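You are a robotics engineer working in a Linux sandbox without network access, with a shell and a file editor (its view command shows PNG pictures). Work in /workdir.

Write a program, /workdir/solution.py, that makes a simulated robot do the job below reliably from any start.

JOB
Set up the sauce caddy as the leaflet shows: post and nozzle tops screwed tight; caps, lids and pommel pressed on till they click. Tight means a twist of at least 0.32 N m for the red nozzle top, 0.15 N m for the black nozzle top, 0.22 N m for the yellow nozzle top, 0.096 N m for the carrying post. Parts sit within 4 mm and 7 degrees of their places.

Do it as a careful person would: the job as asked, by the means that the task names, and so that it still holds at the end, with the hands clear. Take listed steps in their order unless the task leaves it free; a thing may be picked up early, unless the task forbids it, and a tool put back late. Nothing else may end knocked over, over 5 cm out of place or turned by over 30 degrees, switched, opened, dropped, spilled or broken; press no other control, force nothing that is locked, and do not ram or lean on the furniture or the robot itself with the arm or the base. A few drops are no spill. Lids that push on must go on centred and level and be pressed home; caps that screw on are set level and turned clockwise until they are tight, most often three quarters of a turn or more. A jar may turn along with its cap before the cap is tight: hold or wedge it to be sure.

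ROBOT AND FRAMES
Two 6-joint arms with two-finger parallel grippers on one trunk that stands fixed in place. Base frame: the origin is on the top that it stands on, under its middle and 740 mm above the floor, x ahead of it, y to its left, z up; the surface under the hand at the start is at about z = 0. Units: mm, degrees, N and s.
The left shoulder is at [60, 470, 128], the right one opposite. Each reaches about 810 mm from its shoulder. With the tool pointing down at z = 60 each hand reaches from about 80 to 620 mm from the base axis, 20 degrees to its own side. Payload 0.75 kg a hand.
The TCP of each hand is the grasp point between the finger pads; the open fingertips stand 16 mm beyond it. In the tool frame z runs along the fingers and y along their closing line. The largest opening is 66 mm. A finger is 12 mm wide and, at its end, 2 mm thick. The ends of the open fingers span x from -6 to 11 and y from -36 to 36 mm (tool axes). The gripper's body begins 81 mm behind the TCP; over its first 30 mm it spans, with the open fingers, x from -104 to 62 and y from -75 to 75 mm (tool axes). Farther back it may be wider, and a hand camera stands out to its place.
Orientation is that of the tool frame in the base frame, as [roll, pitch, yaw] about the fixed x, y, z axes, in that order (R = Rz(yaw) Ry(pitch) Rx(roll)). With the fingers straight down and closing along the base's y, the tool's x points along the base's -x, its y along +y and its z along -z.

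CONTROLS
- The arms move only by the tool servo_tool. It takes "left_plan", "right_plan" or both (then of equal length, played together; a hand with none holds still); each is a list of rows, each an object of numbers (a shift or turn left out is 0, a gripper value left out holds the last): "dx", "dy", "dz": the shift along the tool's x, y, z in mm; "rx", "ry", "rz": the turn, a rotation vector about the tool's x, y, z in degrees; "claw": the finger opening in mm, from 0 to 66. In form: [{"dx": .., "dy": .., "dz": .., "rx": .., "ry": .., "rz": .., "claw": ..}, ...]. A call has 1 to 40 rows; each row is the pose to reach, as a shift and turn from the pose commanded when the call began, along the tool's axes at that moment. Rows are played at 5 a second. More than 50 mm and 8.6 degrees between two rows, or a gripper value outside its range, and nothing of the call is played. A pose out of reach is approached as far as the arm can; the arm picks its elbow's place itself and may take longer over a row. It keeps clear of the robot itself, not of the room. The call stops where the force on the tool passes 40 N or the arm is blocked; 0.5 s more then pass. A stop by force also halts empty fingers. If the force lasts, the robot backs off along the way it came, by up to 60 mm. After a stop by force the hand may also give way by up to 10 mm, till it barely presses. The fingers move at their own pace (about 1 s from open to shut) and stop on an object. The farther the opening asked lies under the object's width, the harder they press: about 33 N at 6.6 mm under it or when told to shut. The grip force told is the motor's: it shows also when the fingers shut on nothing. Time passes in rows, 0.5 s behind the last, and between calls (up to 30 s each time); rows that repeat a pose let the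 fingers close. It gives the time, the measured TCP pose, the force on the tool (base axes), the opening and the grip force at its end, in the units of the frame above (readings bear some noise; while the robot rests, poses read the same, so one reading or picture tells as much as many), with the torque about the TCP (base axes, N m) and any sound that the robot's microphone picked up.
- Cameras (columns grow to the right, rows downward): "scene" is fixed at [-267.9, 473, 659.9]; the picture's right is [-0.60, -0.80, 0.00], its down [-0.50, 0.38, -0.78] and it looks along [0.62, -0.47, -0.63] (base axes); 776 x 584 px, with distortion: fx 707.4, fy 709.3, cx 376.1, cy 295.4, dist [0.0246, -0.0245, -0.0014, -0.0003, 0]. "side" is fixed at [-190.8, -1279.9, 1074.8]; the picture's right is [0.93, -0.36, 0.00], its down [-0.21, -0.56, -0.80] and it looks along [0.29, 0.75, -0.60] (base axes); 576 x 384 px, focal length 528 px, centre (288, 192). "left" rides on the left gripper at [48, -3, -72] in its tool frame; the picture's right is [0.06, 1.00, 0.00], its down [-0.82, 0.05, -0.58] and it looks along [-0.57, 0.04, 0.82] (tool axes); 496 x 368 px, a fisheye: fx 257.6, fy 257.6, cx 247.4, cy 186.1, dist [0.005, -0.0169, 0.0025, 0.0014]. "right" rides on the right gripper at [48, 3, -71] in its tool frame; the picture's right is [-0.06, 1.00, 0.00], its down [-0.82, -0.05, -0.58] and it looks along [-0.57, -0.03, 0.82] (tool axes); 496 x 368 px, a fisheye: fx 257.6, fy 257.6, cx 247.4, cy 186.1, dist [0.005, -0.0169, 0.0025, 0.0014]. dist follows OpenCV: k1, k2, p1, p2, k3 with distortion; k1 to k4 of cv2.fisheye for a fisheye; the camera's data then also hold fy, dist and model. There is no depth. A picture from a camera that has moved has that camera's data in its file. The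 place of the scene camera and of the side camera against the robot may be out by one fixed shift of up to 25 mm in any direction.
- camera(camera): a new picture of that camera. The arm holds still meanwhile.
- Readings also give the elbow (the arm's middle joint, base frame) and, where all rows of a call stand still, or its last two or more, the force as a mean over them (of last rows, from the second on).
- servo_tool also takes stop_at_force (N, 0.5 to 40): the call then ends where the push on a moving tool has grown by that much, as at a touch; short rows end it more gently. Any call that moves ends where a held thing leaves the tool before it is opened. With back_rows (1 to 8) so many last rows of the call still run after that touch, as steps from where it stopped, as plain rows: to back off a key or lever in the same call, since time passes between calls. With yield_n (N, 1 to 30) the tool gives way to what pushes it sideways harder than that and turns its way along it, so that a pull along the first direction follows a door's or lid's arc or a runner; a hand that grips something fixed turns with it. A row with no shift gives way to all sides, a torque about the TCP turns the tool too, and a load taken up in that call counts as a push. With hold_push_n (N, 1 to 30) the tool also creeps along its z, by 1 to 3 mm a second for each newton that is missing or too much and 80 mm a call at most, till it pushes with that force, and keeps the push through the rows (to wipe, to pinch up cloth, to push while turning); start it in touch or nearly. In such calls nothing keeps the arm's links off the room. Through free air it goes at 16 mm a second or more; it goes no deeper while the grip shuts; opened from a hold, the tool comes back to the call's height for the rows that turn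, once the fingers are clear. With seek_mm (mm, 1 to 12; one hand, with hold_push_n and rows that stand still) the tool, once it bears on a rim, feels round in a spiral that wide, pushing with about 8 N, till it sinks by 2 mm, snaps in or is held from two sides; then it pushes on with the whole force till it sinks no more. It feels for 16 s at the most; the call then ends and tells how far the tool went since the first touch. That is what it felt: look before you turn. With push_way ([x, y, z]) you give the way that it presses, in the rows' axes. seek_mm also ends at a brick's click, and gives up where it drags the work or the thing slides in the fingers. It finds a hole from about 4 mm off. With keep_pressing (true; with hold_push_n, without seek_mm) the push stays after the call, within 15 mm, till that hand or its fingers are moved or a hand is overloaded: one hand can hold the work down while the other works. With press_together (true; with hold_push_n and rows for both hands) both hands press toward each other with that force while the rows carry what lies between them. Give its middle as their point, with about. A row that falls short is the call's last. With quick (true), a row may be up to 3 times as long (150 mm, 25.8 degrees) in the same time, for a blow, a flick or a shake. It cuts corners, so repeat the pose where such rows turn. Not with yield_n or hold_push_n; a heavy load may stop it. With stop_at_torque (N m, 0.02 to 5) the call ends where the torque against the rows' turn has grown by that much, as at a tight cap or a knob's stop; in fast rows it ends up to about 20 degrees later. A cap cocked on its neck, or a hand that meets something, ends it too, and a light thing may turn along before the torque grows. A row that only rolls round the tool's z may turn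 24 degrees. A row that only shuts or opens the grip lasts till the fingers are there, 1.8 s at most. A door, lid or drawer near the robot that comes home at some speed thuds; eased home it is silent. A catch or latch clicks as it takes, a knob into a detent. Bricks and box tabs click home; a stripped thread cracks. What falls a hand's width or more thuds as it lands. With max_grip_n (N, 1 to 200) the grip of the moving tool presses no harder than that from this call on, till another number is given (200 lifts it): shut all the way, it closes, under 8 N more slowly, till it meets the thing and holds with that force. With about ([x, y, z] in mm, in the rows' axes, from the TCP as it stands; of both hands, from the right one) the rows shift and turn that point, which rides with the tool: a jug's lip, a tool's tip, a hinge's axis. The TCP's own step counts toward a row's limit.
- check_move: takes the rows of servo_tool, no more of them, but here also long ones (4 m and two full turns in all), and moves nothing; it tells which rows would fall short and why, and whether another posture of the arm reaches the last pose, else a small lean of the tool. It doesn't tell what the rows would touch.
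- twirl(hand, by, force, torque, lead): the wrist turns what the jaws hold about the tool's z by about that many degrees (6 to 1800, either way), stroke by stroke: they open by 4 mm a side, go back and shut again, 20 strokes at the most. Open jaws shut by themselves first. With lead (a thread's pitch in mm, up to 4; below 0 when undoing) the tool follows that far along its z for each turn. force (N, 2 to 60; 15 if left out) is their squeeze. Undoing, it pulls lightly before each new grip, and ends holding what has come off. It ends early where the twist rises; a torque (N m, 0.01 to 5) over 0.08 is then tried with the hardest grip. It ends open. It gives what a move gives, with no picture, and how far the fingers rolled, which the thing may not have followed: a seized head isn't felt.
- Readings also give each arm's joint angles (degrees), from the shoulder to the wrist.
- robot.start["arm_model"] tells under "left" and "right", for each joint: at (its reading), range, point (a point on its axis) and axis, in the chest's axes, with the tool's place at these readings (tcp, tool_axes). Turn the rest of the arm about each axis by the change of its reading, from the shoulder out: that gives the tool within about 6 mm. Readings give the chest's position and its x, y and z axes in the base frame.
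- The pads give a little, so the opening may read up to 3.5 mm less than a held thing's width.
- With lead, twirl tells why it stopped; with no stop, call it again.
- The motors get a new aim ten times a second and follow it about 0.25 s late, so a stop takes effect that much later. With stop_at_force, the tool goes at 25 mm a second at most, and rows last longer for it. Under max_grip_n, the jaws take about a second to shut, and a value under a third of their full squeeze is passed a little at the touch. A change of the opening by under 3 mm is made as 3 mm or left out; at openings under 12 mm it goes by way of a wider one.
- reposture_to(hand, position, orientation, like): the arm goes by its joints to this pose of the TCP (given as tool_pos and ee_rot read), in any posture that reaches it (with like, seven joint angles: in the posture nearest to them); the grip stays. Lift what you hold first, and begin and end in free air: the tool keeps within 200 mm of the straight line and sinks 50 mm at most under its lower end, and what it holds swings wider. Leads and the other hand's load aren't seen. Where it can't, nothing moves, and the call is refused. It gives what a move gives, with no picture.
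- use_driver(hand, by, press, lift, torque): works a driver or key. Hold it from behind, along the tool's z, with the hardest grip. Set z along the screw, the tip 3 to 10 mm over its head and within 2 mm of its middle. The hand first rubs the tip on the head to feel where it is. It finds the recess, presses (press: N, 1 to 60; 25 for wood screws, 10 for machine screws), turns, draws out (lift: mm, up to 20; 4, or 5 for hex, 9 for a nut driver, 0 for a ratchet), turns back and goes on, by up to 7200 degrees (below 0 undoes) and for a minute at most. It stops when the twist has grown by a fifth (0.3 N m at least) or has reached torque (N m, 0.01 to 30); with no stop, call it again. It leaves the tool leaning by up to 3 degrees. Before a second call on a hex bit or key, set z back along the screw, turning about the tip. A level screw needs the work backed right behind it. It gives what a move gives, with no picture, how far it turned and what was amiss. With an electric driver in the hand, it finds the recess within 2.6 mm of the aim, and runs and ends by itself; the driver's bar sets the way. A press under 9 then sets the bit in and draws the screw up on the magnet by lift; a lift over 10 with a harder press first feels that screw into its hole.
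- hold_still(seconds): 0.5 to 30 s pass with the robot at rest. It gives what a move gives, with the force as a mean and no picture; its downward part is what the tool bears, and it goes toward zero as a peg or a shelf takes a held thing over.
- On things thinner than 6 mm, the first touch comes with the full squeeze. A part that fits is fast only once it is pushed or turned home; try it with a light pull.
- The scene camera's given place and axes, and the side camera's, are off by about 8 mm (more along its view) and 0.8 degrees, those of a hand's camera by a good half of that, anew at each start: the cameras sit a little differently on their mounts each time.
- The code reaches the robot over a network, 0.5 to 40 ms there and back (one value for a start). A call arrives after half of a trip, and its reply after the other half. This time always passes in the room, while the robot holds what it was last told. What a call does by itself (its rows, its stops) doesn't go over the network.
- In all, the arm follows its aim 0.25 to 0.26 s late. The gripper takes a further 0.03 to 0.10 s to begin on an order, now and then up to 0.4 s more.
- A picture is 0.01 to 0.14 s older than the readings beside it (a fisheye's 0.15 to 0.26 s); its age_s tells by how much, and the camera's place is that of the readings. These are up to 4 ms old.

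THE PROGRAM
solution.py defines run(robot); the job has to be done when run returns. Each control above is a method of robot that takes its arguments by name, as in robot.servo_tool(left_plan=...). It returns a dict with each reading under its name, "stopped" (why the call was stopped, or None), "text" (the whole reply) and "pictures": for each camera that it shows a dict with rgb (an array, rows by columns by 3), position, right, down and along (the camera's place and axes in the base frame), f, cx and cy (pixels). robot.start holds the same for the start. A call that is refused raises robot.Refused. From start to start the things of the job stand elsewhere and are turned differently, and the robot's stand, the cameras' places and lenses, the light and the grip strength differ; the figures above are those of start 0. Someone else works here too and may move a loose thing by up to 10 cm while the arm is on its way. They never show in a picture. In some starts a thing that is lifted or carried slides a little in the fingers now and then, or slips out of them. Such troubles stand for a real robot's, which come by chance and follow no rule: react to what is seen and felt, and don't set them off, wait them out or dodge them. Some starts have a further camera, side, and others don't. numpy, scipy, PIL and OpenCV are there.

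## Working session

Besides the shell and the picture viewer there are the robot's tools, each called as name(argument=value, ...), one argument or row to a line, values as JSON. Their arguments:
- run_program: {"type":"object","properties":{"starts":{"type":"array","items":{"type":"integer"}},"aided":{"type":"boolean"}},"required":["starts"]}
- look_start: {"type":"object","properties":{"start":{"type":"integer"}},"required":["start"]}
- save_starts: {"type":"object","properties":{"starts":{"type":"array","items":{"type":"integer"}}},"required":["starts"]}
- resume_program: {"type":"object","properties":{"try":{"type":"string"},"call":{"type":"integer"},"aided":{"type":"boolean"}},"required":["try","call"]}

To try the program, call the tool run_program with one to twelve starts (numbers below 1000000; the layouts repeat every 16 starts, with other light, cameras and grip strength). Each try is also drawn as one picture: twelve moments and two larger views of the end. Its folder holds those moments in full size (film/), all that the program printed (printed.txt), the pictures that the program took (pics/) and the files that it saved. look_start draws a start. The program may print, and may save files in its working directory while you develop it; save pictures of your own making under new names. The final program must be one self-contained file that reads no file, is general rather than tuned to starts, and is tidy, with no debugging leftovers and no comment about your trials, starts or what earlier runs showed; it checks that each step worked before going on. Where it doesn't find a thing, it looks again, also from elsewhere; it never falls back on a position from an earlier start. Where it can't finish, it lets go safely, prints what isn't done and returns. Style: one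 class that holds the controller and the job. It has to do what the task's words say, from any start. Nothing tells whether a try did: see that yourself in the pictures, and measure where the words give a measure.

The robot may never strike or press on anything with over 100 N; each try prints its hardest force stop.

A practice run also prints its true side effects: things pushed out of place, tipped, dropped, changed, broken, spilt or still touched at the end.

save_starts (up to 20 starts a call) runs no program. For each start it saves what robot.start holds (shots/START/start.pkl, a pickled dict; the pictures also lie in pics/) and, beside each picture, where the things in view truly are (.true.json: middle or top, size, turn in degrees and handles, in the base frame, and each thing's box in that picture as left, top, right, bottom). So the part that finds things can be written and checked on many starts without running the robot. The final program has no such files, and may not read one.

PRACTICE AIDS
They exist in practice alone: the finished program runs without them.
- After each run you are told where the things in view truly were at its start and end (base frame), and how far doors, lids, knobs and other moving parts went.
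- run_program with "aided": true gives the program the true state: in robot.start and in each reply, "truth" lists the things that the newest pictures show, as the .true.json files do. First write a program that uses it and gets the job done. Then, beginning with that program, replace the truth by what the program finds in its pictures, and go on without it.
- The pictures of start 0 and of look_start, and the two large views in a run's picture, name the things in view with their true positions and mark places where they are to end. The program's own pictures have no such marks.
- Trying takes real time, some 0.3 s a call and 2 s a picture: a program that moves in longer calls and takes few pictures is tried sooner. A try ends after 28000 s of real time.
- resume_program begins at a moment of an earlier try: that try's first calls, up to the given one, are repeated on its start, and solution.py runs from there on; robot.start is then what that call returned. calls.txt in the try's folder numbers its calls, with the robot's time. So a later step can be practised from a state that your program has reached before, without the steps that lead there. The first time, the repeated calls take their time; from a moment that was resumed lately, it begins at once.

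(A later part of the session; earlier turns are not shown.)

```bash
cd /workdir; cat src/f_steps.py
```

```text
from e_job import *

TIGHT = {'post': 0.096, 'red nozzle': 0.32, 'black nozzle': 0.15, 'yellow nozzle': 0.22}
# How high over the foot of its carrier each kind of part sits, once it is home.
SEAT = {'nozzle': 102, 'cap': 30, 'lid': 35, 'pommel': 158}
# For each kind of part, the heights over its place at which it would catch on a rim and at
# which it is surely past that rim, and how far off the middle it may be.
ENTRY = {'post': (11, 6, 2.5), 'bottle': (28, 23, 2.0), 'nozzle': (12, 8.5, 1.2), 'cap': (14, 9, 1.2),
         'pot': (14, 9, 1.5), 'lid': (9, 6, 1.0), 'spoon': (30, 23, 1.5), 'pommel': (13, 8, 1.2)}
SPOON_LEANS = [(lean, lean) for lean in range(24, 73, 6)]


def canted(ring, way, angle):
    """The pose of a bottle that is tipped in its ring, over the edge of its foot."""
    foot = ring - min(2.5, angle / 2.5) * way + RADIUS['bottle'] * np.sin(np.radians(angle)) * EZ
    return pose(foot, about(np.cross(EZ, way), angle))


class Job(Handle):
    # ------------------------------------------------------------ setting parts on their places

    def place_of(self, part):
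        if part.carrier is None:
            return carry(self.plate, np.array([part.place]))[0]
        return self.parts[part.carrier].frame[:3, 3] + SEAT[part.kind] * EZ

    def base_of(self, part):
        """The place on the plate over which a part belongs."""
        return self.place_of(part) if part.carrier is None else self.base_of(self.parts[part.carrier])

    def sight(self, part, view):
        """Corrects where, seen from above, a part and those under it stand on the caddy."""
        base, offsets = self.base_of(part), level_grid(4, 1)
        spots = base + (part.frame[2, 3] - base[2]) * EZ + offsets[np.hypot(*offsets[:, :2].T) < 4.2]
        rough = best_trial(part, pose(spots, part.frame[:3, :3]), [view], [self.usable(view, part)])[1]
        score, frame = self.best_fit(part, view, [part.frame, rough], [1, 1, 0.1, 0.01, 0.01, 0.01])
        if score > 0.5 and level_distance(frame[:3, 3], base) < 5.5:
            shift = pose((frame - part.frame)[:3, 3] * [1, 1, 0])
            for other in self.standing_about():
                if other is part or other.placed and level_distance(middle(other), frame[:3, 3]) < 15:
                    other.frame = shift @ other.frame
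        return score

    def lookout(self, hand, part, over):
        """A pose near over from which fingers and held part leave the carrier in plain view."""
        arm, carrier = self.arms[hand], self.parts[part.carrier]
        shifts = (level_grid(75, 25) + np.array([0, 20, 45, 75, 110])[:, None, None] * EZ).reshape(-1, 3)
        tools = pose(shifts) @ over
        view = SimpleNamespace(**{**vars(arm.view), 'camera': arm.mount})
        free = 1 - silhouette(view, finger_bodies(self.gap(hand)) + bodies(part, part.in_hand), 6)
        free[:25] = free[-25:] = free[:, :60] = free[:, -60:] = 0
        points = carry(inverse(tools) @ carrier.frame, skin(carrier.kind, 20, 3))
        hidden = 1 - sample(free, project(view, points)).mean(1)
        costs = 25 * hidden + np.linalg.norm(shifts, axis=1) / 25
        return tools[(costs + self.rate(hand, tools, self.gap(hand), self.load(hand))).argmin()]

    def size_up(self, hand, part, over):
        """Measures the held part, and its carrier, and brings the tool to the pose over."""
        carrier = None if part.carrier == 'post' else self.parts.get(part.carrier)
        self.travel(hand, over if carrier is None else self.lookout(hand, part, over))
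        view = self.look(hand)
        self.check_hold(hand, view)
        if carrier is not None:
            if self.sight(carrier, view) < 0.3:
                raise Trouble(f'the {carrier.name} is not in its place')
            self.travel(hand, over, rest=0)

    def insert(self, part, go_home):
        """Takes a part and lowers it past the rim of its place; go_home does the rest of the way.

        Where it lands on the rim, or does not get home, it is tried next where the opening then
        most likely is. Gives the hand, which still holds the part.
        """
        rim, entered, play = ENTRY[part.kind]
        hover, *stages = [40, 34.5, 29, 24.5, 20] if part.kind == 'spoon' else [rim + 5, entered - 3]
        hand, goal = self.fetch(part, self.place_of(part), SPOON_LEANS if part.kind == 'spoon' else LEANS)
        offsets = level_grid(4 * play, play / 3)
        chances = (1 + np.sum(offsets ** 2, axis=1) / (1.3 * play) ** 2) ** -2.5

        def fits(spots):
            return np.exp(-(level_distance(spots[..., None, :], offsets) / play) ** 4)

        def tool_at(offset):
            return pose(self.place_of(part) + offset, goal[:3, :3]) @ inverse(part.in_hand)

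        self.clicked = False
        for _ in range(5):
            self.size_up(hand, part, tool_at((hover + 9) * EZ))
            for _ in range(3):
                offset = offsets[(fits(offsets) @ chances).argmax()]
                tool, foot = tool_at(offset), part.in_hand[:3, 3]
                self.settle(hand, raised(tool, hover), foot, within=(0.6, 0.6, 2.5), tries=6)
                spot = offset + self.miss(hand, tool, foot)
                miss = self.lower(hand, tool, stages)
                print('   entered', offset, spot, miss)
                past_rim = miss[2] < entered or self.clicked
                if past_rim and go_home(hand, pose(miss * [1, 1, 0]) @ tool):
                    return hand
                chances *= 1 - 0.8 * fits(spot)
                self.slide(hand, raised(tool, hover + 7), rest=1)
                if past_rim:
                    break
        raise Trouble(f'the {part.name} does not go in')

    def come_off(self, hand, part, rise):
        """Draws the open fingers up off a part on the caddy, and checks that it stays there.

        They first dip a little, which frees a fingertip that has caught in the part's wall.
        """
        tool = self.tool(hand)
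        for dip in (6, 10):
            self.slide(hand, raised(tool, -dip), 4, free=False, rest=1)
            self.slide(hand, raised(tool, rise), rest=1)
            if self.sight(part, self.look(hand)) > 0.38:
                return
        raise Trouble(f'the {part.name} does not sit in its place')

    def sink(self, hand, tool):
        """Lowers the held part till it bears on its place; tells whether it got that far."""
        kind = self.arms[hand].held.kind
        heights = {'spoon': [10, 4, -1.5], 'nozzle': [3], 'post': [-1]}.get(kind, [-1.5])
        miss = self.lower(hand, tool, heights, 3 if kind in ('nozzle', 'post') else 6)
        print('   down', miss)
        return miss[2] < ENTRY[kind][1] * (1 if kind in ('nozzle', 'post') else 0.7)

    def stand_in(self, part):
        """Stands a bottle or pot in its ring, or a spoon in its socket."""
        hand = self.insert(part, self.sink)
        axes = (self.tool(hand) @ part.in_hand)[:3, :3]
        self.release(hand, pose(self.place_of(part), swing(axes[:, 2], EZ) @ axes))
        self.refit(part, self.look(hand), 5)
        part.placed = True

    def set_on_thread(self, part):
        hand = self.insert(part, self.sink)
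        self.let_go(hand, pose(self.place_of(part) + 5 * EZ * (part.kind == 'nozzle')))
        part.placed = True

    def press(self, hand, tool):
        """Pushes harder and harder toward this pose of the tool; tells whether something clicked."""
        self.slide(hand, raised(tool, 1), 3, free=False)
        for force in (6, 11, 16, 21, 26, 31, 36):
            height = self.miss(hand, tool)[2]
            print('   press', force, self.miss(hand, tool), self.now[hand + '_force'], self.clicked)
            if self.clicked or height < -8:
                break
            self.bear(hand, raised(tool, height), -force * EZ, rest=2)
        return self.clicked

    def press_on(self, part):
        """Sets a cap, lid or pommel on its carrier and presses it with the fingers round it.

        The pommel may slide through the fingers first; then it is left on its pin.
        """
        hand = self.insert(part, lambda hand, tool: self.press(hand, tool) or part.kind == 'pommel')
        self.let_go(hand, pose(self.place_of(part)))
        part.placed, part.clicked = True, self.clicked
        self.come_off(hand, part, 22)
        if not part.clicked:
            raise Trouble(f'the {part.name} did not click')

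    def press_from_above(self, part):
        """Presses a part that sits on its carrier home with the shut fingertips."""
        top = part.frame[:3, 3] + HEIGHT[part.kind] * EZ
        tools = pose(top, facing(*(a.ravel() for a in np.meshgrid(YAWS, (0, 12, -12, 24))))) @ pose(-16.5 * EZ)
        ignore = [other for other in self.standing_about() if level_distance(middle(other), top) < 15]
        costs = {hand: self.rate(hand, tools, 0, ignore=ignore) + self.rate(hand, raised(tools, 25), OPEN)
                 + 30 * np.hypot(*tools[:, :2, 2].T) for hand in SIDE}
        hand = min(SIDE, key=lambda h: costs[h].min())
        tool = tools[costs[hand].argmin()]
        self.travel(hand, raised(tool, 25), claw=OPEN)
        self.claw(hand, 0, max_grip_n=200)
        self.settle(hand, raised(tool, 9), 16 * EZ, within=(0.8, 0.8, 2))
        self.clicked = False
        part.clicked |= self.press(hand, tool)
        self.slide(hand, raised(tool, 30), claw=OPEN)
        if not part.clicked:
            raise Trouble(f'the {part.name} did not click')

    # ------------------------------------------------------------ screwing

    def around(self, hand, part, height, yaw):
        """Upright tool poses whose pads are at this height of an upright part."""
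        return self.within_reach(hand, pose(part.frame[:3, 3] + height * EZ, facing(yaw)) @ pose(-PAD))

    def reach_round(self, part, height):
        """Brings the open hand that has most room for turning round a part."""
        tools = {hand: self.around(hand, part, height, YAWS) for hand in SIDE}
        costs = {hand: np.minimum(self.rate(hand, tools[hand], GRIP_WIDTH[part.kind] + 12, ignore=[part]), 99)
                 + 200 * np.hypot(*tools[hand][:, :2, 2].T) for hand in SIDE}
        hand = min(SIDE, key=lambda h: costs[h].mean() + 2 * self.arms[h].parked)
        tool = tools[hand][(costs[hand] + 2 * self.effort(hand, tools[hand])).argmin()]
        if np.linalg.norm(self.miss(hand, tool)) > 15:
            self.travel(hand, self.within_reach(hand, raised(tool, 15)), claw=opening_for(part.kind))
        self.settle(hand, tool, within=(1.5, 1.5, 3), tries=3)
        return hand

    def regrip(self, hand, part, height, rolled, squeeze):
        """Opens the fingers a little, rolls them to this angle, and grips the part again."""
        tool = self.around(hand, part, height, heading(-self.tool(hand)[:3, 0]))
        self.bear(hand, tool, 0 * EZ, claw=GRIP_WIDTH[part.kind] + 12, rest=2)
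        self.roll(hand, rolled - self.rolled(hand), 24)
        tool = self.around(hand, part, height, heading(-self.tool(hand)[:3, 0]))
        self.settle(hand, tool, within=(0.8, 0.8, 1.8), tries=4)
        if abs(self.claw(hand, 0, max_grip_n=squeeze) - GRIP_WIDTH[part.kind] + 1.5) > 3:
            raise Trouble(f'the {part.name} is not between the fingers')

    def stroke(self, hand, part, height, squeeze, push, torque):
        """Turns a part clockwise as far as the wrist goes; tells whether it ran freely."""
        self.regrip(hand, part, height, -145, squeeze)
        if push:
            self.bear(hand, self.tool(hand), -push * EZ)
        return self.roll(hand, 145 - self.rolled(hand), 12, stop_at_torque=torque)

    def tighten(self, hand, part, steps):
        """Turns the gripped part on in small steps; tells whether it got tight."""
        twists, wanted = [0.0], 1.25 * TIGHT[part.name] + 0.07
        for _ in range(steps):
            self.roll(hand, 4, 4, rest=3)
            twists.append(self.twist(hand))
            if np.mean(twists[-2:]) > wanted and len(twists) > 2:
                self.roll(hand, 4, 4, rest=3)
                print('   twists', np.round(100 * np.array(twists + [self.twist(hand)])))
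                return True
        print('   twists', np.round(100 * np.array(twists)))
        return False

    def screw_post(self, post):
        hand = self.reach_round(post, 115)
        for _ in range(9):
            if not self.stroke(hand, post, 115, 15, 0, 0.1):
                self.regrip(hand, post, 115, min(self.rolled(hand), 40), 200)
                if self.tighten(hand, post, 20):
                    self.claw(hand, opening_for('post'))
                    return
        raise Trouble('the post does not get tight')

    def wedging(self, hand, nozzle, bottle, ring):
        """The way to cant a bottle, and the grip on its top, that leave most room for turning."""
        inward = unit((shoulder(hand) - self.origin(hand) - ring) * [1, 1, 0])
        grips = pose((SEAT['nozzle'] + 8) * EZ, facing(YAWS)) @ pose(-PAD)
        load, choices = (nozzle, pose(PAD + 8 * EZ, DOWN)), []
        for way in about(EZ, YAWS)[..., 0]:
            costs = np.max([self.rate(hand, canted(ring, way, angle) @ grips, 40, load, [bottle])
                            for angle in (3, 10, 18)], axis=0)
            costs = np.max([np.roll(costs, k) for k in range(5)], axis=0) + 0.01 * costs
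            choices.append((costs.min() - 3 * way @ inward, way, grips[costs.argmin()]))
        cost, way, grip = min(choices, key=first)
        if np.isinf(cost):
            raise Trouble(f'there is no room to wedge the {bottle.name}')
        return way, grip

    def tighten_wedged(self, hand, nozzle, bottle):
        """Cants the bottle till it jams in its ring, tightens its top, and sets it upright again."""
        ring = self.place_of(bottle)
        way, grip = self.wedging(hand, nozzle, bottle, ring)
        self.regrip(hand, nozzle, 8, -SIDE[hand] * self.joints_for(hand, pose(ring) @ grip)[5], 200)
        self.slide(hand, canted(ring, way, 11) @ grip, 5, free=False)
        for angle in (12.5, 14.5):
            self.bear(hand, canted(ring, way, angle) @ grip, 4 * way - 4 * EZ, rest=1)
            print('   cant', angle, self.miss(hand, canted(ring, way, angle) @ grip), way)
            tight = self.tighten(hand, nozzle, 7)
            tool = about(np.cross(EZ, way), -angle) @ self.tool(hand)[:3, :3]
            grip = inverse(pose(ring)) @ self.around(hand, nozzle, 8, heading(-tool[:, 0]))
            if tight:
                break
        self.slide(hand, raised(pose(ring) @ grip, 2), 5, free=False)
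        self.slide(hand, raised(pose(ring) @ grip, -1), 3, free=False)
        return tight

    def screw_nozzle(self, nozzle):
        """Runs a top down under a push that keeps its bottle still, then tightens it."""
        bottle = self.parts[nozzle.carrier]
        bottle.frame = pose(self.place_of(bottle))
        nozzle.frame = pose(self.place_of(nozzle) + 5 * EZ)
        hand = self.reach_round(nozzle, 8)
        for count in range(7):
            free = self.stroke(hand, nozzle, 8, 200, 12, 0.15)
            nozzle.frame = pose(self.place_of(nozzle) + max(0, 3 - 2 * count) * EZ)
            if (count >= 2 or not free) and self.tighten_wedged(hand, nozzle, bottle):
                self.bear(hand, self.tool(hand), 0 * EZ, claw=opening_for('nozzle'), rest=3)
                nozzle.frame = pose(self.place_of(nozzle))
                self.come_off(hand, nozzle, 18)
                return
        raise Trouble(f'the {nozzle.name} does not get tight')

    # ------------------------------------------------------------ the job

    def mount(self, part):
        if part.kind in ('post', 'nozzle'):
            if not part.placed:
                self.set_on_thread(part)
            (self.screw_post if part.kind == 'post' else self.screw_nozzle)(part)
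        elif part.carrier is not None:
            (self.press_from_above if part.placed else self.press_on)(part)
        elif not part.placed:
            self.stand_in(part)
        part.done = True

    def put_back(self, hand):
        """Sets the held post or spoon in its holder again."""
        part = self.arms[hand].held
        tool = part.frame @ inverse(part.in_hand)
        self.slide(hand, raised(self.tool(hand), 35))
        self.travel(hand, raised(tool, 45))
        for _ in range(5):
            self.settle(hand, raised(tool, 33), part.in_hand[:3, 3], within=(0.7, 0.7, 3))
            if self.lower(hand, tool, range(25, -1, -5))[2] < 9:
                break
        self.release(hand, part.stand)

    def put_aside(self, hand):
        """Sets the held part down on a free spot, lying or standing as it is."""
        part = self.arms[hand].held
        frame = self.tool(hand) @ part.in_hand
        axis = np.sign(frame[2, 2]) * EZ if abs(frame[2, 2]) > 0.5 else unit(frame[:3, 2] * [1, 1, 0])
        axes = about(EZ, YAWS) @ swing(frame[:3, 2], axis) @ frame[:3, :3]
        lowest = (np.vstack(BODIES[part.kind]) @ axes[0, 2]).min()
        tools = np.vstack([pose(spot - lowest * EZ - HEIGHT[part.kind] / 2 * axes[:, :, 2] * [1, 1, 0], axes)
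                           for spot in self.free_spots(part, 120 * SIDE[hand], 8)]) @ inverse(part.in_hand)
        costs = self.rate(hand, tools, opening_for(part.kind)) + self.effort(hand, tools)
        self.slide(hand, raised(self.tool(hand), 25))
        self.set_down(hand, tools[(costs + self.whim * self.dice.random(len(costs))).argmin()])

    def free_hands(self):
        """Leaves both hands empty, open and clear of what they worked on."""
        for hand, arm in self.arms.items():
            if arm.held is not None:
                (self.put_aside if arm.held.stand is None else self.put_back)(hand)
            elif not arm.parked:
                if arm.adrift:
                    self.bear(hand, self.tool(hand), 0 * EZ)
                if self.clearance(hand, self.joints(hand)[None], self.gap(hand))[0] < 4:
                    self.bear(hand, self.tool(hand), 0 * EZ, claw=min(OPEN, self.gap(hand) + 18), rest=3)
                    backs = self.tool(hand) @ pose(np.array([-30 * EZ, -15 * EZ, 30 * EX, 0 * EZ]))
                    self.slide(hand, backs[self.rate(hand, backs, self.gap(hand)).argmin()])

    def recover(self, part):
        """Frees the hands and finds out where the part has got to."""
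        self.free_hands()
        if part.frame is not None and part.carrier in (None, *self.done()):
            place = self.place_of(part)
            if level_distance(part.frame[:3, 3], place) < 25:
                last, part.frame, part.placed = part.frame, pose(place + 2 * EZ), True
                if self.sight(part, self.look_from(self.viewpoint(middle(part), 170, slant=25))) > 0.5:
                    part.frame = raised(part.frame, -2)
                    return
                part.frame, part.placed, part.clicked = last, False, False
        self.find(part)

    def persist(self, step, part, attempts):
        """Does a step on a part; where that goes wrong, again and in other ways."""
        for attempt in range(attempts):
            self.whim = 3.0 * attempt
            try:
                if attempt or part.frame is None or any(arm.held for arm in self.arms.values()):
                    self.recover(part)
                return step(part)
            except (Trouble, ValueError) as trouble:
                print(f'{part.name}: {trouble}')
        with contextlib.suppress(Trouble, ValueError):
            self.free_hands()

    def done(self):
        return [part.name for part in self.parts.values() if part.done]

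    def work(self):
        """Does the job, and takes up once more at the end what did not work at first."""
        self.survey()
        *rest, pommel = self.parts.values()
        for part in 2 * rest + [pommel]:
            if part.done or part.carrier not in (None, *self.done()):
                continue
            if part.kind in ('post', 'bottle'):
                for low in self.parts.values():
                    if low.kind in ('nozzle', 'cap') and not low.placed:
                        self.persist(self.prepare, low, 3)
            self.persist(self.mount, part, 6)

    def finish(self):
        """Takes the hands away; gives the names of the parts that are not on."""
        for attempt in range(3):
            self.whim = 3.0 * attempt
            with contextlib.suppress(Trouble, ValueError):
                self.free_hands()
                for hand, arm in self.arms.items():
                    if not arm.parked:
                        self.park(hand)
                break
        return [part.name for part in self.parts.values() if not part.done]


def run(robot):
    job = Job(robot)
    try:
        job.work()
    except (Trouble, ValueError) as trouble:
        print(f'Cannot go on: {trouble}.')
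    missing = job.finish()
    print(f'Not done: {", ".join(missing)}.' if missing else 'The caddy is set up.')
```

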